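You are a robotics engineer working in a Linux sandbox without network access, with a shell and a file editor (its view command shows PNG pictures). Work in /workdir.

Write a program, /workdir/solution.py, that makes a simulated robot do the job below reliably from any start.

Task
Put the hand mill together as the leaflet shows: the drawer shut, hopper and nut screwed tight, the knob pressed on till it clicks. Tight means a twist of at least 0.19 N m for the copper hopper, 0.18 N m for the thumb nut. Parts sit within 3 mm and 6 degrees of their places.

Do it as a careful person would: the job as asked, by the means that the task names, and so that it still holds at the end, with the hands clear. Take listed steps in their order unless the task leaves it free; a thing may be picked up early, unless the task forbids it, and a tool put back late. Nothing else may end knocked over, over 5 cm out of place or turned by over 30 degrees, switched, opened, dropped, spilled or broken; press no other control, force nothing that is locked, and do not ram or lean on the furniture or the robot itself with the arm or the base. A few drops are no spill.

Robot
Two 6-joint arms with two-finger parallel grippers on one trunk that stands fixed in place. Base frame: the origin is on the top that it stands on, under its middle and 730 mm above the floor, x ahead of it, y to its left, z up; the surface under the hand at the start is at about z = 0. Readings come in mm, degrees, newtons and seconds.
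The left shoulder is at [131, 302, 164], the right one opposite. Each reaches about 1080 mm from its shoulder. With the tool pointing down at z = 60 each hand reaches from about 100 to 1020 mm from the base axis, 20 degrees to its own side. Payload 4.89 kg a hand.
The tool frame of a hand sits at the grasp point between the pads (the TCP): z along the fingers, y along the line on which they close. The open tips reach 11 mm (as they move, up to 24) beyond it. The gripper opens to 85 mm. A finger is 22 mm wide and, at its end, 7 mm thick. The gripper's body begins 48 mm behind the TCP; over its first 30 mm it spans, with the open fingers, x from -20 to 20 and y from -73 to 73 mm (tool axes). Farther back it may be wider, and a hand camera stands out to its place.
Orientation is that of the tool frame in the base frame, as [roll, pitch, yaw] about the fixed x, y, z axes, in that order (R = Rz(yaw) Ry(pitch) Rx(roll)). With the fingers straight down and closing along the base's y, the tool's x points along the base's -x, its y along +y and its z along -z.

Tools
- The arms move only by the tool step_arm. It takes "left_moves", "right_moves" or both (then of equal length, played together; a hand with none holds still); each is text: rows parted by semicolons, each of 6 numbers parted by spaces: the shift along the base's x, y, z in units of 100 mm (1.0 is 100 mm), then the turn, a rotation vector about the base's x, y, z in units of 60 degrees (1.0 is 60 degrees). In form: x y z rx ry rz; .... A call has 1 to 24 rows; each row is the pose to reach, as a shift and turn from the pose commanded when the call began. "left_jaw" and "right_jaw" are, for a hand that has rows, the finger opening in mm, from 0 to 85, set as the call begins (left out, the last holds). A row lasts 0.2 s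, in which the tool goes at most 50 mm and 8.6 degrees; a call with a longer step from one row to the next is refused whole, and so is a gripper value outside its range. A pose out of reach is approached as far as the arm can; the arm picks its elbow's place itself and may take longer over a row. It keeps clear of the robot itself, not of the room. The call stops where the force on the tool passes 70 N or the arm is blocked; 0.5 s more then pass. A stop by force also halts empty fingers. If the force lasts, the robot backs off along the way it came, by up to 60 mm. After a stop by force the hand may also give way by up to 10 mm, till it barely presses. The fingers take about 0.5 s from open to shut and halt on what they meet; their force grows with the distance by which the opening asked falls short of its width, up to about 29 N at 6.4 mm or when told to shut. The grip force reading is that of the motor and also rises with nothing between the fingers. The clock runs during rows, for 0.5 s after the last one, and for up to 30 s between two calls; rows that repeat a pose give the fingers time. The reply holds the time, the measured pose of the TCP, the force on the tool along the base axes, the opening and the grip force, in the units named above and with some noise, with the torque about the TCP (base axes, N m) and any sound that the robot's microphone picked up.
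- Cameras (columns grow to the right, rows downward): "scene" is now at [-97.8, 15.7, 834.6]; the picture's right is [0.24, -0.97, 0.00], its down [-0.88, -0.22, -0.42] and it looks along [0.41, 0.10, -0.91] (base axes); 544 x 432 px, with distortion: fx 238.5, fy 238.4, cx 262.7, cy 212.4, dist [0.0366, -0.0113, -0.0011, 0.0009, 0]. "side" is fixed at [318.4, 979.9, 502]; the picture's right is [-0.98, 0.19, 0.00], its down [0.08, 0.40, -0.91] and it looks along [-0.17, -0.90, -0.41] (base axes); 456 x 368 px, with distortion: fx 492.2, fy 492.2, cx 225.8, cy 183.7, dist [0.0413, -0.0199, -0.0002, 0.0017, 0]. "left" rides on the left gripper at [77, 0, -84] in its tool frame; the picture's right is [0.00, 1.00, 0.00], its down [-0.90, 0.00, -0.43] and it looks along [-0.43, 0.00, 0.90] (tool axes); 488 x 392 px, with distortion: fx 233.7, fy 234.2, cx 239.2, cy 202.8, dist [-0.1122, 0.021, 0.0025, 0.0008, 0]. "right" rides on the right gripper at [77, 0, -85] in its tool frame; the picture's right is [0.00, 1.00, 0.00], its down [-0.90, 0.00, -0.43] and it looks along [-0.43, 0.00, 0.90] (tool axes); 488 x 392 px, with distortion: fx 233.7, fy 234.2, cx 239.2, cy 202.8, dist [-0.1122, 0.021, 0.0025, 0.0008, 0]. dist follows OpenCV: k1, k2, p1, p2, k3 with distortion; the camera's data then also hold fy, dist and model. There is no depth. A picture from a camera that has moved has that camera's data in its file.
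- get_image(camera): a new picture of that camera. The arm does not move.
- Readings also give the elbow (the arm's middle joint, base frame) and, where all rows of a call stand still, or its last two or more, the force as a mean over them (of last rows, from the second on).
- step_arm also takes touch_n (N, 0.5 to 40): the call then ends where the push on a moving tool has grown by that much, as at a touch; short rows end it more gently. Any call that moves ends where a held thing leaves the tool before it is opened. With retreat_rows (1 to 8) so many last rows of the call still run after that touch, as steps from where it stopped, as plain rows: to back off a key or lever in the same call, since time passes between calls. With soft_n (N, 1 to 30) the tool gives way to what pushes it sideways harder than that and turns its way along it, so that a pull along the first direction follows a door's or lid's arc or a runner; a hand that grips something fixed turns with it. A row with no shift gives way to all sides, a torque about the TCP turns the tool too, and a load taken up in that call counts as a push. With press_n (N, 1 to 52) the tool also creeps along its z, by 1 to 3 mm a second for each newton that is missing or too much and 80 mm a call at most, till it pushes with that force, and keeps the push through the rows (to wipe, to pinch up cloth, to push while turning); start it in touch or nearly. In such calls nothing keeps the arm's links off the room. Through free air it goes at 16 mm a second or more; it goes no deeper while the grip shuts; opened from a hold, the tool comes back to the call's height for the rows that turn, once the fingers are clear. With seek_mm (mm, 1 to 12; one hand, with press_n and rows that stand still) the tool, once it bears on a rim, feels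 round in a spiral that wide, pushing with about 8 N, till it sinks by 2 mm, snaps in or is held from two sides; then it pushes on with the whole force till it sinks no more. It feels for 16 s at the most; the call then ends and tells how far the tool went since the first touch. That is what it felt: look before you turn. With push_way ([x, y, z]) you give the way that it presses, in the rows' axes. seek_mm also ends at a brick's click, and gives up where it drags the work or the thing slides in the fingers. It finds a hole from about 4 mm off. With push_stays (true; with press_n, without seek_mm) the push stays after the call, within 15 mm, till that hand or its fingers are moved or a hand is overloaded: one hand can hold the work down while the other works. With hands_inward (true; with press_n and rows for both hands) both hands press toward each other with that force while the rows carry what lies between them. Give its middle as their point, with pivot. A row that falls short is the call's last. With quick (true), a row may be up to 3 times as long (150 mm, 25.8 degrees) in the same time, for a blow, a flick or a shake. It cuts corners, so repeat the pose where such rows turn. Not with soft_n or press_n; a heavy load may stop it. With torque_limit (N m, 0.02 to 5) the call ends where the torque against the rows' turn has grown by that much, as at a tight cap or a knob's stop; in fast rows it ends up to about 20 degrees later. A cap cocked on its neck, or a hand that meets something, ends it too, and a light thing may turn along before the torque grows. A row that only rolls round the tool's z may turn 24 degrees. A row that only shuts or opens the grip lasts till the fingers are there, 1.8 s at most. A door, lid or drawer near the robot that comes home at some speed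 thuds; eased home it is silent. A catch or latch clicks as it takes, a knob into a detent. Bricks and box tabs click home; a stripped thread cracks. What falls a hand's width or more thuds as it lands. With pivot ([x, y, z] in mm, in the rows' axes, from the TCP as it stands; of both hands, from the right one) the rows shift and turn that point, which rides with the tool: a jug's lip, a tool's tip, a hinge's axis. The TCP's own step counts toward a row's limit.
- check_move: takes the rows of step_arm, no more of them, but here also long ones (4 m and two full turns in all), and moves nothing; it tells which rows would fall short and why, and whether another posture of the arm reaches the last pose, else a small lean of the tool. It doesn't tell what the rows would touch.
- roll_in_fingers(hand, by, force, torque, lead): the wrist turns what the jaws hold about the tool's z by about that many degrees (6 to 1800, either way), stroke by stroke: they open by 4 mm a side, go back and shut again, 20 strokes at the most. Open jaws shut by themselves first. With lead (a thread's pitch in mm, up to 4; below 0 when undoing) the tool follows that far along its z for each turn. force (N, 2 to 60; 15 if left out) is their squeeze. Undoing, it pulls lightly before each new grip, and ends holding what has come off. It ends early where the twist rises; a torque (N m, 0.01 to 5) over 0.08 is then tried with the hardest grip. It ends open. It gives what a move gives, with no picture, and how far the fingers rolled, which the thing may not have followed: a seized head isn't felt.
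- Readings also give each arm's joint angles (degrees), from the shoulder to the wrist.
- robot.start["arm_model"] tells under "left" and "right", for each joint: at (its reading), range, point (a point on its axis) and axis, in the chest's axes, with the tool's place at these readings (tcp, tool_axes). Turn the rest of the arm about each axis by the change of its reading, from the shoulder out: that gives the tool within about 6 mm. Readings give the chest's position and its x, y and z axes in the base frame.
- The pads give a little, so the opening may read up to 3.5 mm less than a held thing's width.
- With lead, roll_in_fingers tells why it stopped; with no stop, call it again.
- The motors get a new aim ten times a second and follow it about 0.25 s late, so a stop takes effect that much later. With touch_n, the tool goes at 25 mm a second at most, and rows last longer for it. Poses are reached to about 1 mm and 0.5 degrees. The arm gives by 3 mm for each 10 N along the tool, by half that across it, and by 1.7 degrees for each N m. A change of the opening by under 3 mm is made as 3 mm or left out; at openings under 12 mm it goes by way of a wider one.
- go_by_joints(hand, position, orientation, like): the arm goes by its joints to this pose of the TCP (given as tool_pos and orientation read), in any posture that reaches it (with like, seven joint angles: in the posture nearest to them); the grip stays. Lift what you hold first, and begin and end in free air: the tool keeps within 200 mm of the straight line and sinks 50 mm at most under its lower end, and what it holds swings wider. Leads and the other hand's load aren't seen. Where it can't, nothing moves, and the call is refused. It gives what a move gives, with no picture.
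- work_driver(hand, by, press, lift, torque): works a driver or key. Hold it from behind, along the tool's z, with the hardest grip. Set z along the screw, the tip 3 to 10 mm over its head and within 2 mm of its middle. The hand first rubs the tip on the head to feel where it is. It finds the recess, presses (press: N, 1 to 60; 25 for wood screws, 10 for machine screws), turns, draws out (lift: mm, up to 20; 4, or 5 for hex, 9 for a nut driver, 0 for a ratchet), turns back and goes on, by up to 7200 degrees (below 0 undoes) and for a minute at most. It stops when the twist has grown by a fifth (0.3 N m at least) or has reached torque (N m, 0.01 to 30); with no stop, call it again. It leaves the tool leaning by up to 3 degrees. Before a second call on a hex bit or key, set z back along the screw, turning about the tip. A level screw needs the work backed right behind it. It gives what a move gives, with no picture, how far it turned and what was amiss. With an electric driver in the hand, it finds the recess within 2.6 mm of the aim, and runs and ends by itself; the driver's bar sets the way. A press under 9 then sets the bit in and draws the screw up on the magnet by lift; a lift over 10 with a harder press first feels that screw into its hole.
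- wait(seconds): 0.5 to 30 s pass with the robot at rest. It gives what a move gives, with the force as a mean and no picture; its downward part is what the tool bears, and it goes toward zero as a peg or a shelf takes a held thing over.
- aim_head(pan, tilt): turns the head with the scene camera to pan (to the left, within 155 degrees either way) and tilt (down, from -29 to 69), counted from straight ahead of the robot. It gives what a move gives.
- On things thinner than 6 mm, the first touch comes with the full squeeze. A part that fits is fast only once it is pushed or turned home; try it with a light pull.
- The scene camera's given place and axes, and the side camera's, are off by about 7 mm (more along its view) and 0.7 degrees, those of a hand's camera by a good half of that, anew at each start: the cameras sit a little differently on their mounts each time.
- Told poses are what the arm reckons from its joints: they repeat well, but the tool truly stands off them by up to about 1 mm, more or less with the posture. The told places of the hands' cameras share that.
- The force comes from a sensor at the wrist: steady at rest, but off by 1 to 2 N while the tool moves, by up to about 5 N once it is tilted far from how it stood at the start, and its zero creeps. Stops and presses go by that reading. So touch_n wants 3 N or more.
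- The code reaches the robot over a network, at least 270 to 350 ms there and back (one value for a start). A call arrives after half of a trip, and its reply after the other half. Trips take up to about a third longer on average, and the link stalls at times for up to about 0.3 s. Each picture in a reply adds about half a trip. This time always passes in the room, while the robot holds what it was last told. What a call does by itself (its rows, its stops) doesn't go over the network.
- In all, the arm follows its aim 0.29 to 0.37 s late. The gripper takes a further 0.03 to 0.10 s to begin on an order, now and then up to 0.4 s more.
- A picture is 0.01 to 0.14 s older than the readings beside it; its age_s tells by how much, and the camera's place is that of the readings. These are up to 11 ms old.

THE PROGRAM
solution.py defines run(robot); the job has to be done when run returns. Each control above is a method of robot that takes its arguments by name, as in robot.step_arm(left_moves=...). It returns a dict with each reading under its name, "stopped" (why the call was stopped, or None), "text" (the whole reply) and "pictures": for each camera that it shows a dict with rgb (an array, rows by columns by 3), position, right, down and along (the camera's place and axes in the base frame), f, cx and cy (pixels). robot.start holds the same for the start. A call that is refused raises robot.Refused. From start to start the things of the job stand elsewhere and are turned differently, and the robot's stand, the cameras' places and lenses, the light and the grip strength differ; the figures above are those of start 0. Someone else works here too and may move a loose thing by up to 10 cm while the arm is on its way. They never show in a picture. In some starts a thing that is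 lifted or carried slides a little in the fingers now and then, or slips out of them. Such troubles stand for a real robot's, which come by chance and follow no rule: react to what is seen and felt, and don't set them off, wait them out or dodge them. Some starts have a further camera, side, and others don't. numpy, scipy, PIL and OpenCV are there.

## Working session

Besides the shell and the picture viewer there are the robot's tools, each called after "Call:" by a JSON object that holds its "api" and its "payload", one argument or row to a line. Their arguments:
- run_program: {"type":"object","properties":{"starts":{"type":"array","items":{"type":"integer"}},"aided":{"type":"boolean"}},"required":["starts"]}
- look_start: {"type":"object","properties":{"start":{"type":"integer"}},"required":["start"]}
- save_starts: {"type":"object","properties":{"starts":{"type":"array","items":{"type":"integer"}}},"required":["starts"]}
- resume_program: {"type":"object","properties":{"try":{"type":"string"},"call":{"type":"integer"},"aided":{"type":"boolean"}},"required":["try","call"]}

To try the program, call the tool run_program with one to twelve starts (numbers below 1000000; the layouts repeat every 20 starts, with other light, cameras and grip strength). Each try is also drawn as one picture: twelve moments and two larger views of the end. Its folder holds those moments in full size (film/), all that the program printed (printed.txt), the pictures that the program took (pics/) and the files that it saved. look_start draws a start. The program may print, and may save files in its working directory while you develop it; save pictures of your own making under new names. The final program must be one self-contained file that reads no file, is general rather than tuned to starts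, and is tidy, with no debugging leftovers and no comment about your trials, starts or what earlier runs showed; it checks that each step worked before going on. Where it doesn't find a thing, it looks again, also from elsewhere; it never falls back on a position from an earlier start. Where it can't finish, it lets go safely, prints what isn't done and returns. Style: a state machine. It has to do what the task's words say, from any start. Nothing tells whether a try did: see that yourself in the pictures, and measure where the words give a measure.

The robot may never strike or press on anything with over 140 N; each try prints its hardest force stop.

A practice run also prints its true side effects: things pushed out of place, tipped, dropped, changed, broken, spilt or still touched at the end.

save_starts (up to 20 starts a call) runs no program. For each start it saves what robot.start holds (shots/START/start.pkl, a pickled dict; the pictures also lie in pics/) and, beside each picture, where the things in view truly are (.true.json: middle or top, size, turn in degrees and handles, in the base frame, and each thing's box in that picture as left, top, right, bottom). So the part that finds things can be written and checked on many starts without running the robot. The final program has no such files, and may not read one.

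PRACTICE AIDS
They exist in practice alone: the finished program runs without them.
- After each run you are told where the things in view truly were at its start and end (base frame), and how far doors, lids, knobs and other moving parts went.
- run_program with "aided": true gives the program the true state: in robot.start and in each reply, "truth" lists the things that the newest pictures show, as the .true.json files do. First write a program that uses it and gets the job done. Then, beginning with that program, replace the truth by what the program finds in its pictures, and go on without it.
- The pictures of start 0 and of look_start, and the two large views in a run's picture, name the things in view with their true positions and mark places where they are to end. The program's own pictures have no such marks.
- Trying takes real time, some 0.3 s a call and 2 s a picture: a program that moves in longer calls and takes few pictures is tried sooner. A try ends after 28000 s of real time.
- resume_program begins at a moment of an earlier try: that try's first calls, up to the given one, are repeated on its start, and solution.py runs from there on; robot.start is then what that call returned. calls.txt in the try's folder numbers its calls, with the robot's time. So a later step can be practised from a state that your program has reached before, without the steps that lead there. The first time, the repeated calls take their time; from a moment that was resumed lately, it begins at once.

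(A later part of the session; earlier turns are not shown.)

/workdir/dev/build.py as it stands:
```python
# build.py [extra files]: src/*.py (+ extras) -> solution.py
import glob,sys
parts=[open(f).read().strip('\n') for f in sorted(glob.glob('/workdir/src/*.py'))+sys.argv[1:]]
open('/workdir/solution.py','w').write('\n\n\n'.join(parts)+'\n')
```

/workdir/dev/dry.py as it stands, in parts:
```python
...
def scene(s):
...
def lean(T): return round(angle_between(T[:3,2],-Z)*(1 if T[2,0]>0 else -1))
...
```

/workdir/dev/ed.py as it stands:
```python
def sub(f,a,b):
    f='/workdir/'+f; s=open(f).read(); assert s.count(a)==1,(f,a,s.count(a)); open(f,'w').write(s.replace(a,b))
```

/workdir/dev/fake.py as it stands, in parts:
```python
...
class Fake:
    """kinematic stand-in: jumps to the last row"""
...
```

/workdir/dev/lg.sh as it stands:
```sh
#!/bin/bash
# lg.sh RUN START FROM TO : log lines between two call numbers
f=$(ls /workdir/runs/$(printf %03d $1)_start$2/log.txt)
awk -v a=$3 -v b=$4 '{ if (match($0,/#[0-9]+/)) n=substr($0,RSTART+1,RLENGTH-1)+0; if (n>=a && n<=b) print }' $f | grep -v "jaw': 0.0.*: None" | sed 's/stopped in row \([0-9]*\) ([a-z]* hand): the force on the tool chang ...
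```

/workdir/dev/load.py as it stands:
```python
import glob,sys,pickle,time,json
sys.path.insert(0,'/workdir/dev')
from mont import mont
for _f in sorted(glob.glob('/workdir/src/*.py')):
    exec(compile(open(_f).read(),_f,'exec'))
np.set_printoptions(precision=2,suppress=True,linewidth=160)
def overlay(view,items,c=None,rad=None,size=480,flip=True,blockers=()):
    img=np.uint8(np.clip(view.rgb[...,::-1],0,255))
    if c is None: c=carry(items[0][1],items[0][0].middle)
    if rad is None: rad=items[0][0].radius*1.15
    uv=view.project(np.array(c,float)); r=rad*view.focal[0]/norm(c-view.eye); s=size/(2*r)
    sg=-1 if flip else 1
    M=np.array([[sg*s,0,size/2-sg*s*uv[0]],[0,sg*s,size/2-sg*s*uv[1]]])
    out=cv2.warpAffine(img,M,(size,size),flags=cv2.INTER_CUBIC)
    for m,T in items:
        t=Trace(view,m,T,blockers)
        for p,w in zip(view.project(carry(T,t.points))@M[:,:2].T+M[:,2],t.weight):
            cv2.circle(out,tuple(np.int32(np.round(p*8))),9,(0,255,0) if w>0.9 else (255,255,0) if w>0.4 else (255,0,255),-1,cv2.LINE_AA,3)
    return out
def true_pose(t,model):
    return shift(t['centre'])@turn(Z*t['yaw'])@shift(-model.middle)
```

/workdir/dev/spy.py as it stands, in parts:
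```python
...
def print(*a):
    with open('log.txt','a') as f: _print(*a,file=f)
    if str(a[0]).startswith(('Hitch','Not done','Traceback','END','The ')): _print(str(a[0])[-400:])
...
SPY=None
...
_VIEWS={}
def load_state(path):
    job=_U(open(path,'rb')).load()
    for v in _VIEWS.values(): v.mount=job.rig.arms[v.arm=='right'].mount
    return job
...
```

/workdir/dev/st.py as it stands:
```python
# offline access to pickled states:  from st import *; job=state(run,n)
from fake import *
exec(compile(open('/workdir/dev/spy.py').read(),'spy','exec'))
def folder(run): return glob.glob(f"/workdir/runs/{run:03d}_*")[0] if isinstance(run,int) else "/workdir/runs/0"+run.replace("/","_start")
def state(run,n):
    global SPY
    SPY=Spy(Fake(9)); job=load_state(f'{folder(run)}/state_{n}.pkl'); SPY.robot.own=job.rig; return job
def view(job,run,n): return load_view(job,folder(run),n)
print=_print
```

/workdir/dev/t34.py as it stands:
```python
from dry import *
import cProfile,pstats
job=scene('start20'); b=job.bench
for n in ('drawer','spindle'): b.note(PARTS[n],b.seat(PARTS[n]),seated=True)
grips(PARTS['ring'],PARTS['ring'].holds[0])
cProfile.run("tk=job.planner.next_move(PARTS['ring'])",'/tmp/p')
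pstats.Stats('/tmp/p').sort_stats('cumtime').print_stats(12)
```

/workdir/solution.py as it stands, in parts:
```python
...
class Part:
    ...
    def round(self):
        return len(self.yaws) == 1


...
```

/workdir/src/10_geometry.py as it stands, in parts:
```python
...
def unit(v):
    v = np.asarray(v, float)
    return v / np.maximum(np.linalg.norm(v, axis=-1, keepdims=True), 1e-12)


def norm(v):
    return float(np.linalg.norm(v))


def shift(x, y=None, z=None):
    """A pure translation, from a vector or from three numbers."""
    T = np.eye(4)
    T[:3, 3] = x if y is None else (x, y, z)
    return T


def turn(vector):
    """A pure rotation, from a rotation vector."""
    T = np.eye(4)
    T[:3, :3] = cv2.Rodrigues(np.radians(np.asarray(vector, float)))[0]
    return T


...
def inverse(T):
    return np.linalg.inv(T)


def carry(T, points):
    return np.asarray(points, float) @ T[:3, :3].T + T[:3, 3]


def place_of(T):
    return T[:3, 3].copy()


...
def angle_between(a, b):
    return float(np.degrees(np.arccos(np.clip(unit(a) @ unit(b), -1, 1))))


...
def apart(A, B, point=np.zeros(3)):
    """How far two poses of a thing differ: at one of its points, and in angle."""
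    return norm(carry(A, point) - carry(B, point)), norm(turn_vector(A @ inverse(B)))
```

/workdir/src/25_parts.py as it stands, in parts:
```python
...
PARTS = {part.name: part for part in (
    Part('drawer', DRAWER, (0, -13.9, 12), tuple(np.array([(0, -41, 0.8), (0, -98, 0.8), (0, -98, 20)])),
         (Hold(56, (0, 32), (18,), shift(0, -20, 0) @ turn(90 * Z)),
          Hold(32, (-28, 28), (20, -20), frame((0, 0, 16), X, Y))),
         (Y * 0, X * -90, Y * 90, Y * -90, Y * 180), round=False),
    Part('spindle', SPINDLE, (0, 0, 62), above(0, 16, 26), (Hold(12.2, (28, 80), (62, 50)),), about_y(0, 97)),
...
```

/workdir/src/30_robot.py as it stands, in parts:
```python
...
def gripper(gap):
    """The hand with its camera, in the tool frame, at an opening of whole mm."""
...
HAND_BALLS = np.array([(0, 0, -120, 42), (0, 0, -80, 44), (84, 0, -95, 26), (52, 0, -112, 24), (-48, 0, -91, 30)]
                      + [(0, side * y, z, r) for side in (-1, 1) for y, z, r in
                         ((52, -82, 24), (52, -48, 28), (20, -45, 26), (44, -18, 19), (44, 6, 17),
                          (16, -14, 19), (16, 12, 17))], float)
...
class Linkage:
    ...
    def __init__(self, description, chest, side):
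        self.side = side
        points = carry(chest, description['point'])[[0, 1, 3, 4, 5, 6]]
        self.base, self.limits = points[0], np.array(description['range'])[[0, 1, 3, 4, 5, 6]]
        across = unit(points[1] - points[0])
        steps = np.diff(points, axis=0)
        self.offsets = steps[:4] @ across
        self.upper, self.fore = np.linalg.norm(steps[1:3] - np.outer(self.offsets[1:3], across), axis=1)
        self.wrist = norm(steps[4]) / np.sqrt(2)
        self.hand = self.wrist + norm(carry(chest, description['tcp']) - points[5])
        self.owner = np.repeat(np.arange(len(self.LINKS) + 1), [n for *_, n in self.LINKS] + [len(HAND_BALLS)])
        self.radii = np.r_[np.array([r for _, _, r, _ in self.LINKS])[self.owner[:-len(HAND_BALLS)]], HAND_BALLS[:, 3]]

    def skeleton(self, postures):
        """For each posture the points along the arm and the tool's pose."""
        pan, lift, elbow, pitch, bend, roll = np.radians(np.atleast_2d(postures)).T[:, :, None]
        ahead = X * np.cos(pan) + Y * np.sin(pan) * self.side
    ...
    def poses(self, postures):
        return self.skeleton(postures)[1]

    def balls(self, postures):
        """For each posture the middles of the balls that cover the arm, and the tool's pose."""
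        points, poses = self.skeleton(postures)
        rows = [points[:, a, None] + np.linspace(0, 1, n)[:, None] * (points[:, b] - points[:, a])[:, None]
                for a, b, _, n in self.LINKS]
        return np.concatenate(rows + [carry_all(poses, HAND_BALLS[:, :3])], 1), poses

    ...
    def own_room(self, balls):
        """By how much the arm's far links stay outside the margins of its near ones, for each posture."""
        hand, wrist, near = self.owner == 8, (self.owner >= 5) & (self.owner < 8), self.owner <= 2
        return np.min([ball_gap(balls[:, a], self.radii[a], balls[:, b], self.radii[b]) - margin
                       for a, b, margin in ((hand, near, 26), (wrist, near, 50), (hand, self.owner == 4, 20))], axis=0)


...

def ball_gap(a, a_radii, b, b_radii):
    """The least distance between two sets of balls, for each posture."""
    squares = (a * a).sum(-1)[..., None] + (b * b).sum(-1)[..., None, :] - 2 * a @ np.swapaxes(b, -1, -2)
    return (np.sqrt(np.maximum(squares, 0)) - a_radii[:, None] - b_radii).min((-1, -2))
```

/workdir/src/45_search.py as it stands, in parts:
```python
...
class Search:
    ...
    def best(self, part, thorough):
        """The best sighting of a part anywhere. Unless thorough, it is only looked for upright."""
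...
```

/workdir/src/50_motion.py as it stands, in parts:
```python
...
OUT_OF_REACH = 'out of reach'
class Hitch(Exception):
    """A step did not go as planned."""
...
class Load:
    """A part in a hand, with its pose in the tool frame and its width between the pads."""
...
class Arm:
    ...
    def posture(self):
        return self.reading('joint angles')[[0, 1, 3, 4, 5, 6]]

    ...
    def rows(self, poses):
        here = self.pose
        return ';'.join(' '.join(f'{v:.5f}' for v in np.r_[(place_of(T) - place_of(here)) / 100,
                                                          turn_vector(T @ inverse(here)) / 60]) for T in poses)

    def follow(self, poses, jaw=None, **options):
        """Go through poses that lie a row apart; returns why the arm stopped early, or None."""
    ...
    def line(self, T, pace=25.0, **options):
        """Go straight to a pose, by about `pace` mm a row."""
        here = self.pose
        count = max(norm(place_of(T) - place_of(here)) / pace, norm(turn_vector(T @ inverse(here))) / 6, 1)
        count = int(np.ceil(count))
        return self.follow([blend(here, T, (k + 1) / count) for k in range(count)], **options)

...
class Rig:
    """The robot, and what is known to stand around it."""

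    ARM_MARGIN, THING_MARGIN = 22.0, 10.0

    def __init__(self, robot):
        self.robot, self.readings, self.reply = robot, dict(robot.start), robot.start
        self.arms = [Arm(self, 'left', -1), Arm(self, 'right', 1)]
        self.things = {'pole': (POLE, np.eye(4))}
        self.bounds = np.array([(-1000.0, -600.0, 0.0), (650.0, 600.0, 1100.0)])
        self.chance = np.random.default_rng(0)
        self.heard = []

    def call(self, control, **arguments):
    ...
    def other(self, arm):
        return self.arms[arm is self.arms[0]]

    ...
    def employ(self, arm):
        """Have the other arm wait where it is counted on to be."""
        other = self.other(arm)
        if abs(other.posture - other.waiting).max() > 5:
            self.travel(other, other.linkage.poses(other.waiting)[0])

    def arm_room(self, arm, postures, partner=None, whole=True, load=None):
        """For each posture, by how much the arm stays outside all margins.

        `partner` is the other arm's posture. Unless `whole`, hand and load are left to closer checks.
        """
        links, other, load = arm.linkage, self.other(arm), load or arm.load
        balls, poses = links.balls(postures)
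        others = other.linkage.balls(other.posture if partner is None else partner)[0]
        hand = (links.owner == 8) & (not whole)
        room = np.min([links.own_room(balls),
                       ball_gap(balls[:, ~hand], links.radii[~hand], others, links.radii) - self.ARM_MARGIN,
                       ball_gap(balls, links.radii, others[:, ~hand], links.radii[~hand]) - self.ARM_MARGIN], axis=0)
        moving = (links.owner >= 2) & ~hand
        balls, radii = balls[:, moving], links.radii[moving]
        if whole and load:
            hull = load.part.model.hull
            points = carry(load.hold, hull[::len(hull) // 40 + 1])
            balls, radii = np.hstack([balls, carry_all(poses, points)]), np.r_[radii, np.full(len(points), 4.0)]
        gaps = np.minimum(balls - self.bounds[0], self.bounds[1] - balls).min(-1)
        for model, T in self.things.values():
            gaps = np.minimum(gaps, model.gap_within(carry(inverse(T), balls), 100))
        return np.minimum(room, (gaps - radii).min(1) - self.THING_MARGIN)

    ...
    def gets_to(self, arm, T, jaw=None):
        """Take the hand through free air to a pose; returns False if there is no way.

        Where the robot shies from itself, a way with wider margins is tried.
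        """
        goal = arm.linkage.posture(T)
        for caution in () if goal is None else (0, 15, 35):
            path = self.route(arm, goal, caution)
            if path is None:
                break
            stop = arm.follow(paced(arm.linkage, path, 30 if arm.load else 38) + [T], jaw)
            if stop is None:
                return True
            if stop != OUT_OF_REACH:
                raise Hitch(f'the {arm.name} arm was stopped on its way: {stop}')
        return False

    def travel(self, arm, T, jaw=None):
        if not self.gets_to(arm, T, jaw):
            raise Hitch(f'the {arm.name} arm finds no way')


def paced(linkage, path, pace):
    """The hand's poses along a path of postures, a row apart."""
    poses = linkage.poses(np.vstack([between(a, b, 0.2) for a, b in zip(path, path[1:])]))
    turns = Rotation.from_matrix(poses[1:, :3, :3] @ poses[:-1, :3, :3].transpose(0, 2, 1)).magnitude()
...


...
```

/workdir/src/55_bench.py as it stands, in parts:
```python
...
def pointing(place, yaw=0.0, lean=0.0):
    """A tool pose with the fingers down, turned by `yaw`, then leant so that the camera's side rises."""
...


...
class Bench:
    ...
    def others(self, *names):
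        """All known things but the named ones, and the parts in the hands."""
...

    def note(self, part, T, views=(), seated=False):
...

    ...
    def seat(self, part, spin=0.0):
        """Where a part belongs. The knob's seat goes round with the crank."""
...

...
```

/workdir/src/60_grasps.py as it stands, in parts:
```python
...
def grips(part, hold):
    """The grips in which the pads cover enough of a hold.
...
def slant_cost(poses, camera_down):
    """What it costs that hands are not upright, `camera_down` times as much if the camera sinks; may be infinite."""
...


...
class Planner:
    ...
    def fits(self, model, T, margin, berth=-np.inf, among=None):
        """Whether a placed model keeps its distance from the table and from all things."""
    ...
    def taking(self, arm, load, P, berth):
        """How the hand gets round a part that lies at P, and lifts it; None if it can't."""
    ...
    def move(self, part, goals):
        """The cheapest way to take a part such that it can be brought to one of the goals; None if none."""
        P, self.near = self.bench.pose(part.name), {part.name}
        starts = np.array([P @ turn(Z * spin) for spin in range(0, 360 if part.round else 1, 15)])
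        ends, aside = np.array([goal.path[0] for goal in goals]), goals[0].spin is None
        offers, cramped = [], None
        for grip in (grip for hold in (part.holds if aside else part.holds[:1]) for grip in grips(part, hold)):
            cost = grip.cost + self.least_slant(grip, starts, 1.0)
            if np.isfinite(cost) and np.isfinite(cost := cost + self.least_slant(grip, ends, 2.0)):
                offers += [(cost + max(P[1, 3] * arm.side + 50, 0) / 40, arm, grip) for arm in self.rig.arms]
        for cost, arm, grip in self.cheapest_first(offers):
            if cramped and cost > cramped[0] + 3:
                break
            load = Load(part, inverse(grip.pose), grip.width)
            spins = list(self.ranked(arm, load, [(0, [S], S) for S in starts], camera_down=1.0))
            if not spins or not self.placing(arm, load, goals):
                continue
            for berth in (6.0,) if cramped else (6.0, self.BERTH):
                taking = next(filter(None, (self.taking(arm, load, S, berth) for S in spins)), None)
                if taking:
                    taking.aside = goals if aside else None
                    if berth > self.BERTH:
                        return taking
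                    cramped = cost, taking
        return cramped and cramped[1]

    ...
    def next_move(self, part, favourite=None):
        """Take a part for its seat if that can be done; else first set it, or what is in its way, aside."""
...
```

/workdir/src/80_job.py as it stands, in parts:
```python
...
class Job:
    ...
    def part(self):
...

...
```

```bash
cd /workdir/dev; cat > /tmp/e4.py <<'E'
from ed import sub
f='src/60_grasps.py'
sub(f,'''        offers, cramped = [], None
''','''        axial = [name for name in self.bench.seated if name in Bench.FIRM and not aside and not any(part.seat[:2])]
        offers, cramped = [], None
''')
sub(f,'''            load = Load(part, inverse(grip.pose), grip.width)
''','''            if not self.fits(gripper(round(grip.width)), ends[0] @ grip.pose, 1.2, among=axial):
                continue
            load = Load(part, inverse(grip.pose), grip.width)
''')
E
python3 - < /tmp/e4.py;  export OMP_NUM_THREADS=1 OPENBLAS_NUM_THREADS=1; python3 t34.py | cut -c1-120 | grep move; cat x1.py | head -60; grep -h -A3 "check_move" ../runs/036_start9/calls.txt | head -8; head -c 1500 ../runs/036_start9/printed.txt; dev=1; ./lg.sh 41 13 300 330 260 | head -40
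```

```text
        1    0.000    0.000    3.772    3.772 /workdir/src/60_grasps.py:282(next_move)
        2    0.000    0.000    3.770    1.885 /workdir/src/60_grasps.py:294(moves)
        1    0.004    0.004    3.767    3.767 /workdir/src/60_grasps.py:249(move)
import pickle
def run(robot):
    rig=Rig(robot); rng=np.random.default_rng(1); out=[]
    for a in rig.arms: rig.travel(a,a.home)
    for arm in rig.arms:
      for jaw in (85,30):
        rig.employ(arm); rig.travel(arm,pointing((380,-200*arm.side,300)),jaw); L=arm.linkage; n=0
        while n<130:
            T=pointing((rng.uniform(0,420),rng.uniform(-150,520)*-arm.side,rng.uniform(20,330)),rng.uniform(-180,180),rng.choice([0,0,rng.uniform(-60,60)]))
            q=L.posture(T)
            if q is None: continue
            qs=np.linspace(arm.posture,q,25)[1:]; b,P=L.balls(qs)
            room=rig.arm_room(arm,qs); 
            if not -30<room.min()<40 or room.argmin()<20 or (abs(qs[:,4]-90)>70).any(): continue
            try: t=rig.call('check_move',**{arm.name+'_moves':arm.rows(P)})['text']
            except Hitch as h: t=str(h)
            out.append((arm.name,jaw,qs,t,rig.other(arm).posture)); n+=1
    pickle.dump(out,open('cm.pkl','wb'))
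4 6.8 s check_move
5 7.2 s check_move
6 7.5 s check_move
7 7.9 s check_move
8 8.2 s check_move
9 8.6 s check_move
10 8.9 s check_move
11 9.2 s check_move
    #300 mill right True [314.7, -50.1] -90.0 err [-0.3, -0.1, -0.2] tilt 0/0 yaw -0.0 sc 0.66
    #300 note crank [330.6, -15.4, 169.2] seated off 3.6 err [-1.4, -0.4, -2.8] tilt 2/6 yaw -0.6 sc 0.53 0.58
[CHECK crank] #300 t 739 cpu 94
    #301 mill right True [314.8, -50.1] -90.0 err [-0.2, -0.1, -0.2] tilt 0/0 yaw -0.0 sc 0.70
    #301 note crank [330.7, -15.2, 169.7] seated off 2.1 err [-1.3, -0.2, -2.3] tilt 3/6 yaw -0.7 sc 0.58 0.52 0.61
Done: put the crank in
[TAKE nut] #301 t 739 cpu 95
    plan None
    #312 note nut [156.1, -371.9, 8.2] err [0.1, 0.1, -0.8] tilt 0/0 sc 0.41 0.61 0.63
Hitch: no hand can take the nut
[RECOVER nut] #312 t 781 cpu 98
[FIND nut] #312 t 781 cpu 98
      #313 step_arm left {} at [87.3, -198.6, 425.1] F [-1.8, -0.4, -0.6]: None | left hand out of reach, approached as far as the arm can: row 10 (row 10: the arm would meet the other arm; short by 36.0 mm and 4.0 degrees)
      #314 step_arm left {} at [88.0, -197.6, 424.7] F [-1.7, -0.8, -1.0]: None | left hand out of reach, approached as far as the arm can: row 1 (row 1: the arm would meet the other arm; short by 34.0 mm and 2.0 degrees)
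      #315 step_arm left {} at [88.0, -197.6, 424.7] F [-1.9, -0.8, -0.4]: None | left hand out of reach, approached as far as the arm can: row 1 (row 1: the arm would meet the other arm; short by 38.0 mm and 4.0 degrees)
Hitch: the left arm finds no way
[RECOVER nut] #315 t 790 cpu 100
[FIND nut] #315 t 790 cpu 100
      #316 step_arm left {} at [88.0, -197.5, 424.7] F [-2.0, -0.9, -0.7]: None | left hand out of reach, approached as far as the arm can: row 1 (row 1: the arm would meet the other arm; short by 36.0 mm and 4.0 degrees)
      #317 step_arm left {} at [88.0, -197.5, 424.7] F [-2.4, -0.6, -0.6]: None | left hand out of reach, approached as far as the arm can: row 1 (row 1: the arm would meet the other arm; short by 36.0 mm and 4.0 degrees)
      #318 step_arm left {} at [88.0, -197.5, 424.7] F [-2.6, -0.5, -0.4]: None | left hand out of reach, approached as far as the arm can: row 1 (row 1: the arm would meet the other arm; short by 37.0 mm and 5.0 degrees)
Hitch: the left arm finds no way
[RECOVER nut] #318 t 795 cpu 101
[FIND nut] #318 t 795 cpu 101
      #319 step_arm left {} at [88.0, -197.6, 424.7] F [-2.0, -0.6, -0.7]: None | left hand out of reach, approached as far as the arm can: row 1 (row 1: the arm would meet the other arm; short by 36.0 mm and 4.0 degrees)
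      #320 step_arm left {} at [88.0, -197.6, 424.7] F [-1.7, -0.9, -0.7]: None | left hand out of reach, approached as far as the arm can: row 1 (row 1: the arm would meet the other arm; short by 36.0 mm and 5.0 degrees)
      #321 step_arm left {} at [88.0, -197.6, 424.7] F [-1.9, -0.6, -0.5]: None | left hand out of reach, approached as far as the arm can: row 1 (row 1: the arm would meet the other arm; short by 38.0 mm and 3.0 degrees)
Hitch: the left arm finds no way
[RECOVER nut] #321 t 799 cpu 102
[FIND nut] #321 t 799 cpu 102
      #322 step_arm left {} at [88.0, -197.5, 424.7] F [-1.9, -0.4, -0.4]: None | left hand out of reach, approached as far as the arm can: row 1 (row 1: the arm would meet the other arm; short by 36.0 mm and 4.0 degrees)
      #323 step_arm left {} at [88.0, -197.5, 424.7] F [-1.5, -0.5, -0.6]: None | left hand out of reach, approached as far as the arm can: row 1 (row 1: the arm would meet the other arm; short by 34.0 mm and 6.0 degrees)
      #324 step_arm left {} at [88.0, -197.6, 424.7] F [-2.1, -0.8, -0.4]: None | left hand out of reach, approached as far as the arm can: row 1 (row 1: the arm would meet the other arm; short by 36.0 mm and 5.0 degrees)
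Hitch: the left arm finds no way
[RECOVER nut] #324 t 803 cpu 102
[FIND nut] #324 t 803 cpu 102
      #325 step_arm left {} at [88.0, -197.6, 424.7] F [-1.7, -1.2, -0.3]: None | left hand out of reach, approached as far as the arm can: row 1 (row 1: the arm would meet the other arm; short by 36.0 mm and 4.0 degrees)
      #326 step_arm left {} at [88.0, -197.5, 424.7] F [-2.1, -0.7, -0.5]: None | left hand out of reach, approached as far as the arm can: row 1 (row 1: the arm would meet the other arm; short by 24.0 mm and 6.0 degrees)
      #327 step_arm left {} at [88.0, -197.5, 424.7] F [-1.8, -0.6, -1.0]: None | left hand out of reach, approached as far as the arm can: row 1 (row 1: the arm would meet the other arm; short by 35.0 mm and 5.0 degrees)
Hitch: the left arm finds no way
```

```bash
cd /workdir; cat > dev/x2.py <<'E'
import pickle
def run(robot):
    rig=Rig(robot); rng=np.random.default_rng(1); out=[]
    for a in rig.arms: rig.travel(a,a.home)
    for arm in rig.arms:
      for jaw in (85,40):
        rig.employ(arm); rig.travel(arm,pointing((340,-20*arm.side,300)),jaw); L=arm.linkage; n=0; O=rig.other(arm)
        ob=O.linkage.balls(O.posture)[0]
        gap=lambda qs: ball_gap(L.balls(qs)[0],L.radii,ob,L.radii)
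        while n<110:
            low=n%2
            T=pointing((rng.uniform(0,420),rng.uniform(100,480)*arm.side,rng.uniform(15,40) if low else rng.uniform(20,500)),rng.uniform(-180,180),rng.choice([0,rng.uniform(-60,60),rng.uniform(-60,60)]))
            q=L.posture(T)
            if q is None or not -8<gap(q)[0]<8: continue
            way=unit(rng.normal(size=3)); way[2]=abs(way[2])
            P=[shift(way*d)@T for d in np.linspace(90,0,19)]; Q=[L.posture(p) for p in P]
            if any(x is None for x in Q) or gap(Q[0])[0]<65: continue
            first=np.linspace(arm.posture,Q[0],6)[1:-1]; qs=np.vstack([first,Q])
            if gap(first).min()<65 or (abs(qs[:,4]-90)>70).any() or L.own_room(L.balls(qs)[0]).min()<0: continue
            try: t=rig.call('check_move',**{arm.name+'_moves':arm.rows(L.poses(qs))})['text']
            except Hitch as h: t=str(h)
            out.append((arm.name,jaw,qs,t,O.posture)); n+=1
    pickle.dump(out,open('cm.pkl','wb'))
E
python3 dev/build.py dev/x2.py
```

```text
(no output)
```

Call:
{"api": "run_program", "payload": {
  "starts": [9],
  "aided": true
}}

```text
start 9: the program ran to its end; ended at 225 s after 447 calls; force stops 0; side effects: none; picture: runs/042_start9/film.png
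truly, at the start (base frame, mm): hand mill stand middle [300.0, 50.0, 50.0], turned -90.0 degrees; spice drawer middle [252.0, 200.0, 30.0], turned -90.0 degrees; cone spindle middle [238.0, 336.0, 67.0], turned -23.0 degrees; grinding ring middle [385.0, 334.0, 24.0], turned 123.0 degrees; hopper lid middle [359.0, -137.0, 21.0], turned -24.0 degrees; setting collar middle [187.0, -239.0, 17.0], turned -16.0 degrees; mill crank middle [295.0, -123.0, 23.0], turned -90.0 degrees; mill brush middle [240.0, -218.0, 51.0], turned -90.0 degrees; copper hopper middle [380.0, 200.0, 42.0], turned -90.0 degrees; thumb nut middle [272.0, -259.0, 21.0], turned 142.0 degrees; crank knob middle [173.0, -61.0, 28.0], turned -4.0 degrees; lunch jar leaflet middle [577.0, 270.0, 133.0], turned -90.0 degrees; hand mill leaflet middle [557.0, -235.0, 133.0], turned -92.0 degrees; blue board middle [300.0, 50.0, 6.0], turned -90.0 degrees
truly, at the end (base frame, mm): hand mill stand middle [300.0, 50.0, 50.0], turned -90.0 degrees; spice drawer middle [252.0, 200.0, 30.0], turned -90.0 degrees; cone spindle middle [238.0, 336.0, 67.0], turned -23.0 degrees; grinding ring middle [385.0, 334.0, 24.0], turned 123.0 degrees; hopper lid middle [359.0, -137.0, 21.0], turned -24.0 degrees; setting collar middle [187.0, -239.0, 17.0], turned -16.0 degrees; mill crank middle [295.0, -123.0, 23.0], turned -90.0 degrees; mill brush middle [240.0, -218.0, 51.0], turned -90.0 degrees; copper hopper middle [380.0, 200.0, 42.0], turned -90.0 degrees; thumb nut middle [272.0, -259.0, 21.0], turned 142.0 degrees; crank knob middle [173.0, -61.0, 28.0], turned -4.0 degrees; blue board middle [300.0, 50.0, 6.0], turned -90.0 degrees; hand mill leaflet middle [557.0, -235.0, 133.0], turned -92.0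 degrees; lunch jar leaflet middle [577.0, 270.0, 133.0], turned -90.0 degrees
```

```bash
cd /workdir/dev; export OMP_NUM_THREADS=1 OPENBLAS_NUM_THREADS=1; cat > t35.py <<'E'
from fake import *
import re,collections
D=pickle.load(open('/workdir/runs/042_start9/cm.pkl','rb')); rig=Rig(Fake(9))
R=collections.defaultdict(list)
for name,jaw,qs,t,qo in D:
    arm=rig.arms[name=='right']; L=arm.linkage; ob=rig.other(arm).linkage.balls(qo)[0][0]; B=L.balls(qs)[0]
    m=re.search(r'row (\d+): the arm would meet the other',t)
    k=int(m[1])-1 if m else 22
    G=np.linalg.norm(B[k][:,None]-ob,axis=-1)-L.radii[:,None]-L.radii
    i,j=np.unravel_index(G.argmin(),G.shape)
    R[(L.owner[i],L.owner[j],jaw)].append(round(G.min()) if m else -99)
print(D[0][3][:400])
for k in sorted(R): print(k,len(R[k]),sorted(R[k])[::-1][:14],'none',R[k].count(-99))
E
python3 t35.py
```

```text
left hand would fall short: row 23 (row 23: the arm would meet the other arm; short by 7.0 mm and 0.0 degrees; no clear posture reaches the last pose from here; it does with the tool turned by [-11.0, -10.0, 0.0] degrees about the base axes)
(np.int64(5), np.int64(1), 40) 3 [20, 17, 16] none 0
(np.int64(5), np.int64(1), 85) 3 [21, 19, -99] none 1
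(np.int64(6), np.int64(1), 40) 14 [37, 22, 20, 20, 20, 19, 19, 18, 16, 15, 13, -99, -99, -99] none 3
(np.int64(6), np.int64(1), 85) 14 [35, 32, 32, 31, 29, 20, 17, 13, -99, -99, -99, -99, -99, -99] none 6
(np.int64(6), np.int64(2), 40) 7 [27, 26, 22, 22, 22, -2, -99] none 1
(np.int64(6), np.int64(2), 85) 6 [25, 23, 20, 4, -99, -99] none 2
(np.int64(6), np.int64(3), 40) 2 [46, 25] none 0
(np.int64(6), np.int64(3), 85) 2 [30, 20] none 0
(np.int64(6), np.int64(5), 40) 2 [15, 12] none 0
(np.int64(6), np.int64(5), 85) 3 [34, 10, 5] none 0
(np.int64(6), np.int64(8), 40) 10 [6, -99, -99, -99, -99, -99, -99, -99, -99, -99] none 9
(np.int64(6), np.int64(8), 85) 7 [10, 7, 5, 1, -99, -99, -99] none 3
(np.int64(7), np.int64(1), 40) 9 [26, 24, 14, 13, -99, -99, -99, -99, -99] none 5
(np.int64(7), np.int64(1), 85) 9 [19, 18, 16, -99, -99, -99, -99, -99, -99] none 6
(np.int64(7), np.int64(3), 85) 1 [-99] none 1
(np.int64(7), np.int64(8), 40) 1 [-99] none 1
(np.int64(7), np.int64(8), 85) 2 [-99, -99] none 2
(np.int64(8), np.int64(0), 40) 1 [-99] none 1
(np.int64(8), np.int64(0), 85) 2 [11, -99] none 1
(np.int64(8), np.int64(1), 40) 105 [19, 18, 17, 17, 16, 16, 15, 15, 15, 14, 14, 14, 14, 14] none 24
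(np.int64(8), np.int64(1), 85) 103 [74, 22, 20, 20, 20, 20, 19, 19, 19, 18, 18, 18, 17, 16] none 22
(np.int64(8), np.int64(2), 40) 56 [49, 41, 37, 31, 29, 29, 29, 28, 25, 24, 19, 17, 17, 16] none 30
(np.int64(8), np.int64(2), 85) 52 [38, 26, 24, 23, 22, 21, 21, 19, 18, 17, 17, 17, 16, 16] none 29
(np.int64(8), np.int64(3), 40) 3 [37, 30, 28] none 0
(np.int64(8), np.int64(3), 85) 5 [41, 23, 16, 13, 13] none 0
(np.int64(8), np.int64(8), 40) 7 [-99, -99, -99, -99, -99, -99, -99] none 7
(np.int64(8), np.int64(8), 85) 11 [-99, -99, -99, -99, -99, -99, -99, -99, -99, -99, -99] none 11
```

```bash
cd /workdir/dev; cat > /tmp/e5.py <<'E'
from ed import sub
f='src/30_robot.py'
sub(f,'''        self.radii = np.r_[np.array([r for _, _, r, _ in self.LINKS])[self.owner[:-len(HAND_BALLS)]], HAND_BALLS[:, 3]]
''','''        self.radii = np.r_[np.array([r for _, _, r, _ in self.LINKS])[self.owner[:-len(HAND_BALLS)]], HAND_BALLS[:, 3]]
        hand, foot = self.owner == 8, self.owner <= 1
        margins = np.where(np.outer(hand, foot | (self.owner >= 6)), 23, np.where(foot, 39, 48))
        self.margins = np.minimum(margins, margins.T)   # between its balls and those of the other arm
''')
sub(f,'''        return np.min([ball_gap(balls[:, a], self.radii[a], balls[:, b], self.radii[b]) - margin
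                       for a, b, margin in ((hand, near, 26), (wrist, near, 50), (hand, self.owner == 4, 20))], axis=0)
''','''        return np.min([ball_gap(balls[:, a], self.radii[a], balls[:, b], self.radii[b], margin)
                       for a, b, margin in ((hand, near, 26), (wrist, near, 50), (hand, self.owner == 4, 20))], axis=0)

    def mutual_room(self, balls, others, hands=True):
        """By how much the arm stays outside the margins of the other one; its hand's are left out unless `hands`."""
        skipped = np.outer(self.owner == 8, self.owner == 8) & (not hands)
        return ball_gap(balls, self.radii, others, self.radii, np.where(skipped, -np.inf, self.margins))
''')
sub(f,'''def ball_gap(a, a_radii, b, b_radii):
    """The least distance between two sets of balls, for each posture."""''','''def ball_gap(a, a_radii, b, b_radii, margins):
    """By how much two sets of balls are farther apart than their margins, for each posture."""''')
sub(f,'- a_radii[:, None] - b_radii).min','- a_radii[:, None] - b_radii - margins).min')
f='src/50_motion.py'
sub(f,'''        hand = (links.owner == 8) & (not whole)
        room = np.min([links.own_room(balls),
                       ball_gap(balls[:, ~hand], links.radii[~hand], others, links.radii) - self.ARM_MARGIN,
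                       ball_gap(balls, links.radii, others[:, ~hand], links.radii[~hand]) - self.ARM_MARGIN], axis=0)
        moving = (links.owner >= 2) & ~hand
''','''        room = np.minimum(links.own_room(balls), links.mutual_room(balls, others, whole))
        moving = (links.owner >= 2) & ((links.owner < 8) | whole)
''')
sub(f,'''    ARM_MARGIN, THING_MARGIN = 22.0, 10.0
''','''    MARGIN = 10.0   # between the arms and things
''')
sub(f,'self.THING_MARGIN','self.MARGIN')
sub(f,'''        Where the robot shies from itself, a way with wider margins is tried.
''','''        Where the robot shies from itself, the hand goes back a little, and a way with wider margins is tried.
''')
sub(f,'''            stop = arm.follow(paced(arm.linkage, path, 30 if arm.load else 38) + [T], jaw)
            if stop is None:
                return True
            if stop != OUT_OF_REACH:
                raise Hitch(f'the {arm.name} arm was stopped on its way: {stop}')
''','''            poses = [arm.pose] + paced(arm.linkage, path, 30 if arm.load else 38) + [T]
            stop = arm.follow(poses[1:], jaw)
            if stop is None:
                return True
            reached = np.argmin([apart(pose, arm.pose)[0] + 5 * apart(pose, arm.pose)[1] for pose in poses])
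            for pose in poses[max(reached - 2, 0):reached + 1][::-1]:
                arm.line(pose)
            if stop != OUT_OF_REACH:
                raise Hitch(f'the {arm.name} arm was stopped on its way: {stop}')
''')
E
python3 - < /tmp/e5.py; export OMP_NUM_THREADS=1 OPENBLAS_NUM_THREADS=1; cat > t36.py <<'E'
from dry import *
from st import *
for run,n,name in (('41/13',301,'nut'),('41/0',354,'crank')):
    job=state(run,n); t0=time.time(); tk=job.planner.next_move(PARTS[name],None)
    print(name,tk and (tk.arm.name,tk.load.part.name,tk.load.width,lean(tk.pose),tk.opening,bool(tk.aside),place_of(tk.load.hold).round(1)),round(time.time()-t0))
E
python3 t36.py > o1 & python3 dry.py start14 start27 start20 > o2; wait; cat o1 o2; cat ../src/40_vision.py
```

```text
{'drawer': [648, 992], 'spindle': [632], 'ring': [751], 'hopper': [759], 'lid': [395], 'collar': [400], 'crank': [696, 602, 36, 1392], 'nut': [400], 'knob': [400], 'brush': [808]} t10
start14 dra l 0>0|[r]|spindle FAILED|rin l 20>20|hop l 0>0|[r]|lid r 0>0|col r -17>30|dir 60|cra(aside) r 0>0|cra l 10>10|nut r -13>40|[l]|[r]|kno r 0>0|[r]|bru r 20>20
start27 kno(aside) l 0>0|dra l 0>0|[l]|spi l 30>30|rin l 20>20|hop l 0>0|[l]|lid r 0>0|col r 53>10|dir 60|cra r 0>0|nut r 30>30|[l]|[l]|kno r 0>0|[r]|bru r 30>30
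start20 dra l 0>0|[l]|spi l 20>20|rin l 13>30|hop l 0>0|[l]|lid r 0>0|col r -9>30|dir 60|cra(aside) l 0>0|cra l 10>10|nut r 0>0|[l]|[l]|kno r -51>30|[l]|bru r 30>30
# ======================================================================================
# Vision: models are laid over pictures and moved until their edges meet the pictures'.
# ======================================================================================

class View:
    """A picture from a hand's camera.

    `mount` is a correction of the camera's place on the hand that all its pictures share; `screens`
    are the (model, pose) pairs that stood in its sight when it was taken.
    """

    def __init__(self, picture, hand, mount, screens):
        self.raw = np.array(picture['rgb'], np.uint8)
        self.height, self.width = self.raw.shape[:2]
        self.focal = np.array([picture['f'], picture.get('fy', picture['f'])])
        self.centre = np.array([picture['cx'], picture['cy']])
        self.lens = np.array(picture.get('dist', np.zeros(5)), float)
        self.hand, self.mount, self.screens = hand, mount, screens

    @functools.lru_cache(20)
    def blurred(self, width):
        return cv2.GaussianBlur(np.float32(self.raw), (0, 0), np.hypot(0.5, 0.4 * width))

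    @property
    def rgb(self):
        return self.blurred(0)

    @property
    def pose(self):
        return self.hand @ CAMERA @ self.mount

    @property
    def eye(self):
        return place_of(self.pose)

    def pixels(self, local):
        """Pixels of points given in the camera's own frame."""
        k1, k2, p1, p2, k3 = self.lens
        depth = np.maximum(local[..., 2], 1e-3)
        x, y = np.clip(local[..., 0] / depth, -2, 2), np.clip(local[..., 1] / depth, -2, 2)
        r2 = x * x + y * y
        scale = 1 + r2 * (k1 + r2 * (k2 + r2 * k3))
        scale = np.where(r2 > 3.5, 10, scale)
        bent = np.stack([x * scale + 2 * p1 * x * y + p2 * (r2 + 2 * x * x),
                         y * scale + 2 * p2 * x * y + p1 * (r2 + 2 * y * y)], -1)
        return bent * self.focal + self.centre

    def project(self, points):
        return self.pixels(carry(inverse(self.pose), points))

    def rays(self, pixels):
        K = np.array([[self.focal[0], 0, self.centre[0]], [0, self.focal[1], self.centre[1]], [0, 0, 1]])
        flat = cv2.undistortPointsIter(np.float64(pixels).reshape(-1, 1, 2), K, self.lens, None, None, (3, 20, 1e-6))
        return unit(np.insert(flat.reshape(-1, 2), 2, 1, axis=1)) @ self.pose[:3, :3].T

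    def shows(self, pixels, border=2):
        return ((pixels >= border) & (pixels < (self.width - 1 - border, self.height - 1 - border))).all(-1)

    def unblocked(self, points, blockers):
        """Which points the robot and the (model, pose) pairs in `blockers` leave in sight."""
        sight = points - self.eye
        return depths_to(self.screens + list(blockers), self.eye, unit(sight)) > np.linalg.norm(sight, axis=1) - 1


def depths_to(things, eye, rays):
    """How far each ray goes before it meets one of the (model, pose) pairs."""
    depths = np.full(len(rays), np.inf)
    for model, T in things:
        middle = carry(T, model.middle) - eye
        near = np.flatnonzero(middle @ middle - (rays @ middle) ** 2 < model.radius ** 2)
        if len(near):
            depths[near] = np.minimum(depths[near], model.cast(carry(inverse(T), eye), rays[near] @ T[:3, :3])[0])
    return depths


def sample(image, pixels):
    pixels = np.float32(pixels)
    return cv2.remap(image, pixels[..., 0], pixels[..., 1], cv2.INTER_LINEAR, borderMode=cv2.BORDER_REPLICATE)


def warmth_of(rgb):
    return (rgb[..., 0] - rgb[..., 2]) / (rgb[..., 0] + rgb[..., 2] + 16)


def likeness(rgb, stuff):
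    """From 0 to 1: how well colours suit a material."""
    warmth, yellowness = warmth_of(rgb), (rgb[..., 1] - rgb[..., 2]) / (rgb[..., 0] + rgb[..., 2] + 16)
    return np.exp(-0.5 * (((warmth - stuff[..., 0]) / 0.17) ** 2 + ((yellowness - warmth * stuff[..., 2]) / 0.05) ** 2))


def steepness(change):
    """The size of a change of colour, with more weight on hue than on light."""
    return np.sqrt(change.mean(-1) ** 2 + (change[..., 0] - change[..., 2]) ** 2
                   + 4 * (change[..., 1] - change[..., ::2].mean(-1)) ** 2)


class Trace:
    """The visible edges of a model at a pose in one view."""

    def __init__(self, view, model, T, blockers=(), fineness=30):
        self.view = view
        pixel = norm(carry(T, model.middle) - view.eye) / view.focal[0]
        spacing = float(np.sqrt(2) ** np.round(2 * np.log2(max(2.2 * pixel, model.radius / fineness))))
        found = model.contour(carry(inverse(T), view.eye), spacing)
        points = carry(T, found[0])
        keep = view.shows(view.project(points)) & view.unblocked(points, blockers)
        self.points, self.tangents, self.across, self.weight, self.inside, self.outside = (a[keep] for a in found)

    def image(self, T):
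        """Per edge point: its pixel, and the directions along the edge and out of it."""
        view, L = self.view, inverse(self.view.pose) @ T
        pixels = view.pixels(carry(L, self.points))
        along = unit(view.pixels(carry(L, self.points + 0.1 * self.tangents)) - pixels)
        outward = view.pixels(carry(L, self.points + 0.1 * self.across)) - pixels
        normals = along[:, ::-1] * (1, -1)
        return pixels, along, normals * np.where((outward * normals).sum(1) < 0, -1, 1)[:, None]

    def matches(self, T, reach):
        """Per edge point: pixel, outward normal, offset of the picture's edge along it, and its merit."""
        view = self.view
        pixels, along, normals = self.image(T)
        steps = np.arange(-reach - 1.5, reach + 1.6, 0.5)
        lines = pixels[:, None] + steps[:, None] * normals[:, None]
        rgb = sum(sample(view.rgb, lines + side * along[:, None]) for side in (-1, 0, 1)) / 3

        slope = steepness(rgb[:, :-2] - rgb[:, 2:])
        left, middle, right = slope[:, 1:-3], slope[:, 2:-2], slope[:, 3:-1]
        inner, outer, steps = rgb[:, :-6], rgb[:, 6:], steps[3:-3]
        strength = middle / ((inner + outer).mean(2) / 2 + 25)
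        merit = strength / (strength + EDGE_HALF) * ((middle >= left) & (middle > right))
        merit *= self.agreement(inner, outer) * (view.shows(lines[:, :-6], 1) & view.shows(lines[:, 6:], 1))

        rows = np.arange(len(pixels))
        best = (merit * np.exp(-0.5 * (steps / reach) ** 2)).argmax(1)
        a, b, c = left[rows, best], middle[rows, best], right[rows, best]
        offset = steps[best] + 0.5 * np.clip(0.5 * (c - a) / np.maximum(2 * b - a - c, 1e-9), -0.5, 0.5)
        return pixels, normals, offset, merit[rows, best]

    def agreement(self, inner, outer):
        """How well the colours on the two sides of an edge suit the materials expected there."""
        warmer, lighter = (self.inside - self.outside).T[:2, :, None]
        plain = abs(warmer) > 0.05 + 0.4 * np.maximum(self.inside, self.outside)[:, :1]
        by_warmth = (warmth_of(inner) - warmth_of(outer)) * np.sign(warmer) / (0.03 + 0.15 * abs(warmer))
        by_light = np.where((inner - outer).sum(2) * lighter > 0, 1, 0.3)
        return np.where(plain, np.clip(by_warmth, 0.1, 1), np.where(abs(lighter) > 0.27, by_light, 1))


EDGE_HALF = 0.05  # the edge strength that counts as half an edge


def small_move(x):
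    return shift(x[:3]) @ turn(x[3:])


def fit(model, T, views, reaches=(6, 4, 3, 2, 2), stiffness=None, blockers=(), mount=None, marks=None):
    """Move a model until its edges lie on the pictures' edges; returns the pose.

    `stiffness` (6 x 6) holds the pose near T: shifts of the model's middle, then turns, in base
    axes. If the views' `mount` is given, it is refined too, in place; `marks` is then a model of
    something on the hand that shows in all of them.
    """
    start, size = T, 6 if mount is None else 12
    prior = np.eye(size) * 0.02
    prior[:6, :6] = np.eye(6) * 1e-3 if stiffness is None else stiffness
    for reach in reaches:
        traces = [t for t in (Trace(v, model, T, blockers) for v in views) if len(t.points) > 5]
        fixed = [Trace(v, marks, v.hand) for v in views] if marks else []
        for _ in range(2 if traces else 0):
            middle = carry(T, model.middle)
            rows = [edge_rows(t, T, reach, middle) for t in traces] + [edge_rows(t, t.view.hand, reach) for t in fixed]
            J, wanted, trust = map(np.concatenate, zip(*rows))
            J, x = J[:, :size], np.zeros(size)
            off = np.r_[middle - carry(start, model.middle), turn_vector(T @ inverse(start)), x[6:]]
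            for scale in (reach, reach / 2, reach / 4):
                w = trust / (1 + ((wanted - J @ x) / scale) ** 2) ** 2
                x = np.linalg.solve(J.T @ (J * w[:, None]) + prior, J.T @ (w * wanted) - prior @ off)
            T = shift(middle) @ small_move(x[:6]) @ shift(-middle) @ T
            if mount is not None:
                mount[:] = mount @ small_move(x[6:])
    return T


def edge_rows(trace, T, reach, middle=None):
    """Per edge point: how it moves along its normal with each unknown, how far it should, and the trust in that.

    The unknowns are the model's move about its middle, if it has one, and the camera's move.
    """
    view, camera = trace.view, trace.view.pose
    pixels, normals, offset, merit = trace.matches(T, reach)
    points = carry(T, trace.points)
    local = carry(inverse(camera), points)
    slope = np.column_stack([((view.pixels(local + 0.01 * e) - pixels) * normals).sum(1) * 100 for e in (X, Y, Z)])
    pull = slope @ camera[:3, :3].T
    own = np.zeros((len(points), 6)) if middle is None else np.hstack([pull, np.radians(np.cross(points - middle, pull))])
    return np.hstack([own, -slope, -np.radians(np.cross(local, slope))]), offset, merit ** 2 * trace.weight


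def edge_score(model, T, views, blockers=(), credit=None):
    """From 0 to 1: how much of the model's visible edges the pictures show where they should be.

    `credit` gives, for a view, how much an edge counts at each pixel.
    """
    got = total = 0.0
    for view in views:
        trace = Trace(view, model, T, blockers)
        if len(trace.points) > 5:
            pixels, normals, offset, merit = trace.matches(T, 2)
            found = (pixels + normals * offset[:, None])[:, None]
            across, along = (steepness(sample(view.blurred(2), found + step) - sample(view.blurred(2), found - step))[:, 0]
                             for step in (0.7 * normals[:, None], 0.7 * normals[:, None, ::-1] * (1, -1)))
            merit = merit ** 2 / (merit ** 2 + (0.4 * (1 - merit)) ** 2) * (across / np.hypot(across, along + 1e-6)) ** 6
            if credit:
                merit *= sample(credit(view), found)[:, 0]
            got += trace.weight @ (merit * np.exp(-0.5 * (offset / 1.2) ** 2))
            total += trace.weight.sum()
    return got / (total + 5)


def colour_score(model, T, views, blockers=()):
    """From 0 to 1: how much of the model's visible surface shows the colour of its material."""
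    found = []
    for view in views:
        eye = carry(inverse(T), view.eye)
        across = frame(model.middle, model.middle - eye, X)
        grid = np.linspace(-model.radius, model.radius, 24)
        rays = unit(carry(across, [(x, y, 0) for x in grid for y in grid]) - eye)
        depths, solids = model.cast(eye, rays)
        met = solids >= 0
        points = carry(T, eye + rays[met] * depths[met, None])
        pixels = view.project(points)
        seen = view.shows(pixels) & view.unblocked(points, blockers)
        if seen.any():
            found.append(likeness(sample(view.rgb, pixels[None, seen])[0], model.stuffs[solids[met][seen]]))
    return float(np.concatenate(found).mean()) if found else 0.0


def hole_score(model, T, views):
    """From 0 to 1: how well the pictures agree that the model's underside has a dark hole and its top has none."""
    votes = [0.5]
    spots = np.array([0 * Z] + [8 * heading(a) for a in range(0, 360, 30)])
    for view, (level, facing) in itertools.product(views, ((0, -1), (model.high[2], 1))):
        points = carry(T, spots + Z * level)
        if angle_between(T[:3, 2] * facing, view.eye - points[0]) < 50 and view.unblocked(points[:1], ())[0]:
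            light = sample(view.rgb, view.project(points)[None])[0, :, 0]
            dark = np.clip((0.85 - light[0] / (np.percentile(light[1:], 25) + 1)) / 0.25, 0, 1)
            votes += [dark if facing < 0 else 1 - dark] * 3
    return float(np.mean(votes))Traceback (most recent call last):
  File "/workdir/dev/t36.py", line 4, in <module>
    job=state(run,n); t0=time.time(); tk=job.planner.next_move(PARTS[name],None)
                                         ~~~~~~~~~~~~~~~~~~~~~^^^^^^^^^^^^^^^^^^
  File "/workdir/src/60_grasps.py", line 301, in next_move
    return next(filter(None, moves()), None)
  File "/workdir/src/60_grasps.py", line 296, in moves
    yield self.move(part, self.seat_goals(part, favourite))
          ~~~~~~~~~^^^^^^^^^^^^^^^^^^^^^^^^^^^^^^^^^^^^^^^^
  File "/workdir/src/60_grasps.py", line 266, in move
    spins = list(self.ranked(arm, load, [(0, [S], S) for S in starts], camera_down=1.0))
  File "/workdir/src/60_grasps.py", line 200, in <genexpr>
    if self.reachable(arm, hands[k, 0]) and self.reachable(arm, hands[k, -1])), 12)
       ~~~~~~~~~~~~~~^^^^^^^^^^^^^^^^^^
  File "/workdir/src/60_grasps.py", line 109, in reachable
    return posture is not None and self.rig.arm_room(arm, posture, self.rig.other(arm).waiting, whole, load)[0] >= 0
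                                   ~~~~~~~~~~~~~~~~~^^^^^^^^^^^^^^^^^^^^^^^^^^^^^^^^^^^^^^^^^^^^^^^^^^^^^^^^
  File "/workdir/src/50_motion.py", line 173, in arm_room
    room = np.minimum(links.own_room(balls), links.mutual_room(balls, others, whole))
                                             ~~~~~~~~~~~~~~~~~^^^^^^^^^^^^^^^^^^^^^^
  File "/workdir/src/30_robot.py", line 146, in mutual_room
    return ball_gap(balls, self.radii, others, self.radii, np.where(skipped, -np.inf, self.margins))
                                                                                      ^^^^^^^^^^^^
AttributeError: 'Linkage' object has no attribute 'margins'
```

```bash
cd /workdir/dev; python3 - <<'E'
from ed import sub
sub('dev/spy.py','''    for v in _VIEWS.values(): v.mount''','''    for a,f in zip(job.rig.arms,Rig(SPY).arms): a.linkage.margins=f.linkage.margins
    for v in _VIEWS.values(): v.mount''')
E
cat > why.py <<'E'
from dry import *
from st import *
import collections
def why(job,name,step=15):
    rig,b,pl=job.rig,job.bench,job.planner; part=PARTS[name]; P=b.pose(name); pl.near={name}
    print(name,place_of(P),'tilt %.0f'%angle_between(P[:3,2],Z))
    for arm in rig.arms:
        C=collections.Counter(); best=[]; L=arm.linkage
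        for g in [g for h in part.holds for g in grips(part,h)][::3]:
            for spin in range(0,360 if part.round else 1,step):
                T=P@turn(Z*spin)@g.pose
                if not np.isfinite(slant_cost(T[None],1)[0]): continue
                q=L.posture(T)
                if q is None: C['noik']+=1; continue
                H=gripper(round(g.width+14))
                if carry(T,H.hull)[:,2].min()<1.2: C['table']+=1; continue
                bad=[n for n in rig.things if not pl.fits(H,T,1.2,2.5,among=[n])]
                if bad: C['hand:'+bad[0]]+=1; continue
                O=rig.other(arm); room=rig.arm_room(arm,q,O.waiting,False)[0]
                if room<0:
                    B=L.balls(q)[0]; own=L.own_room(B)[0]; mu=L.mutual_room(B,O.linkage.balls(O.waiting)[0],False)[0]
                    C['own' if own<0 else 'mutual' if mu<0 else 'room']+=1; best.append((round(room),round(own),round(mu),lean(T))); continue
                t=pl.taking(arm,Load(part,inverse(g.pose),g.width),P@turn(Z*spin),2.5)
                C['ok' if t else 'wayout']+=1
        print(' ',arm.name,dict(C),sorted(best)[::-1][:4])
if __name__=='__main__':
    job=scene('start14'); job.bench.note(PARTS['drawer'],job.bench.seat(PARTS['drawer']),seated=True); why(job,'spindle')
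E
export OMP_NUM_THREADS=1 OPENBLAS_NUM_THREADS=1; python3 t36.py > o1 & python3 why.py; wait; cat o1
```

```text
spindle [ 98.28 -66.42  16.2 ] tilt 97
  left {'table': 391, 'hand:pole': 75, 'ok': 3, 'hand:stand': 2} []
  right {'table': 391, 'hand:pole': 75, 'ok': 3, 'hand:stand': 2} []
nut None 2
crank ('left', 'crank', 5.2, 0, 27.2, True, array([ 0. , 78. , 34.9])) 4
```

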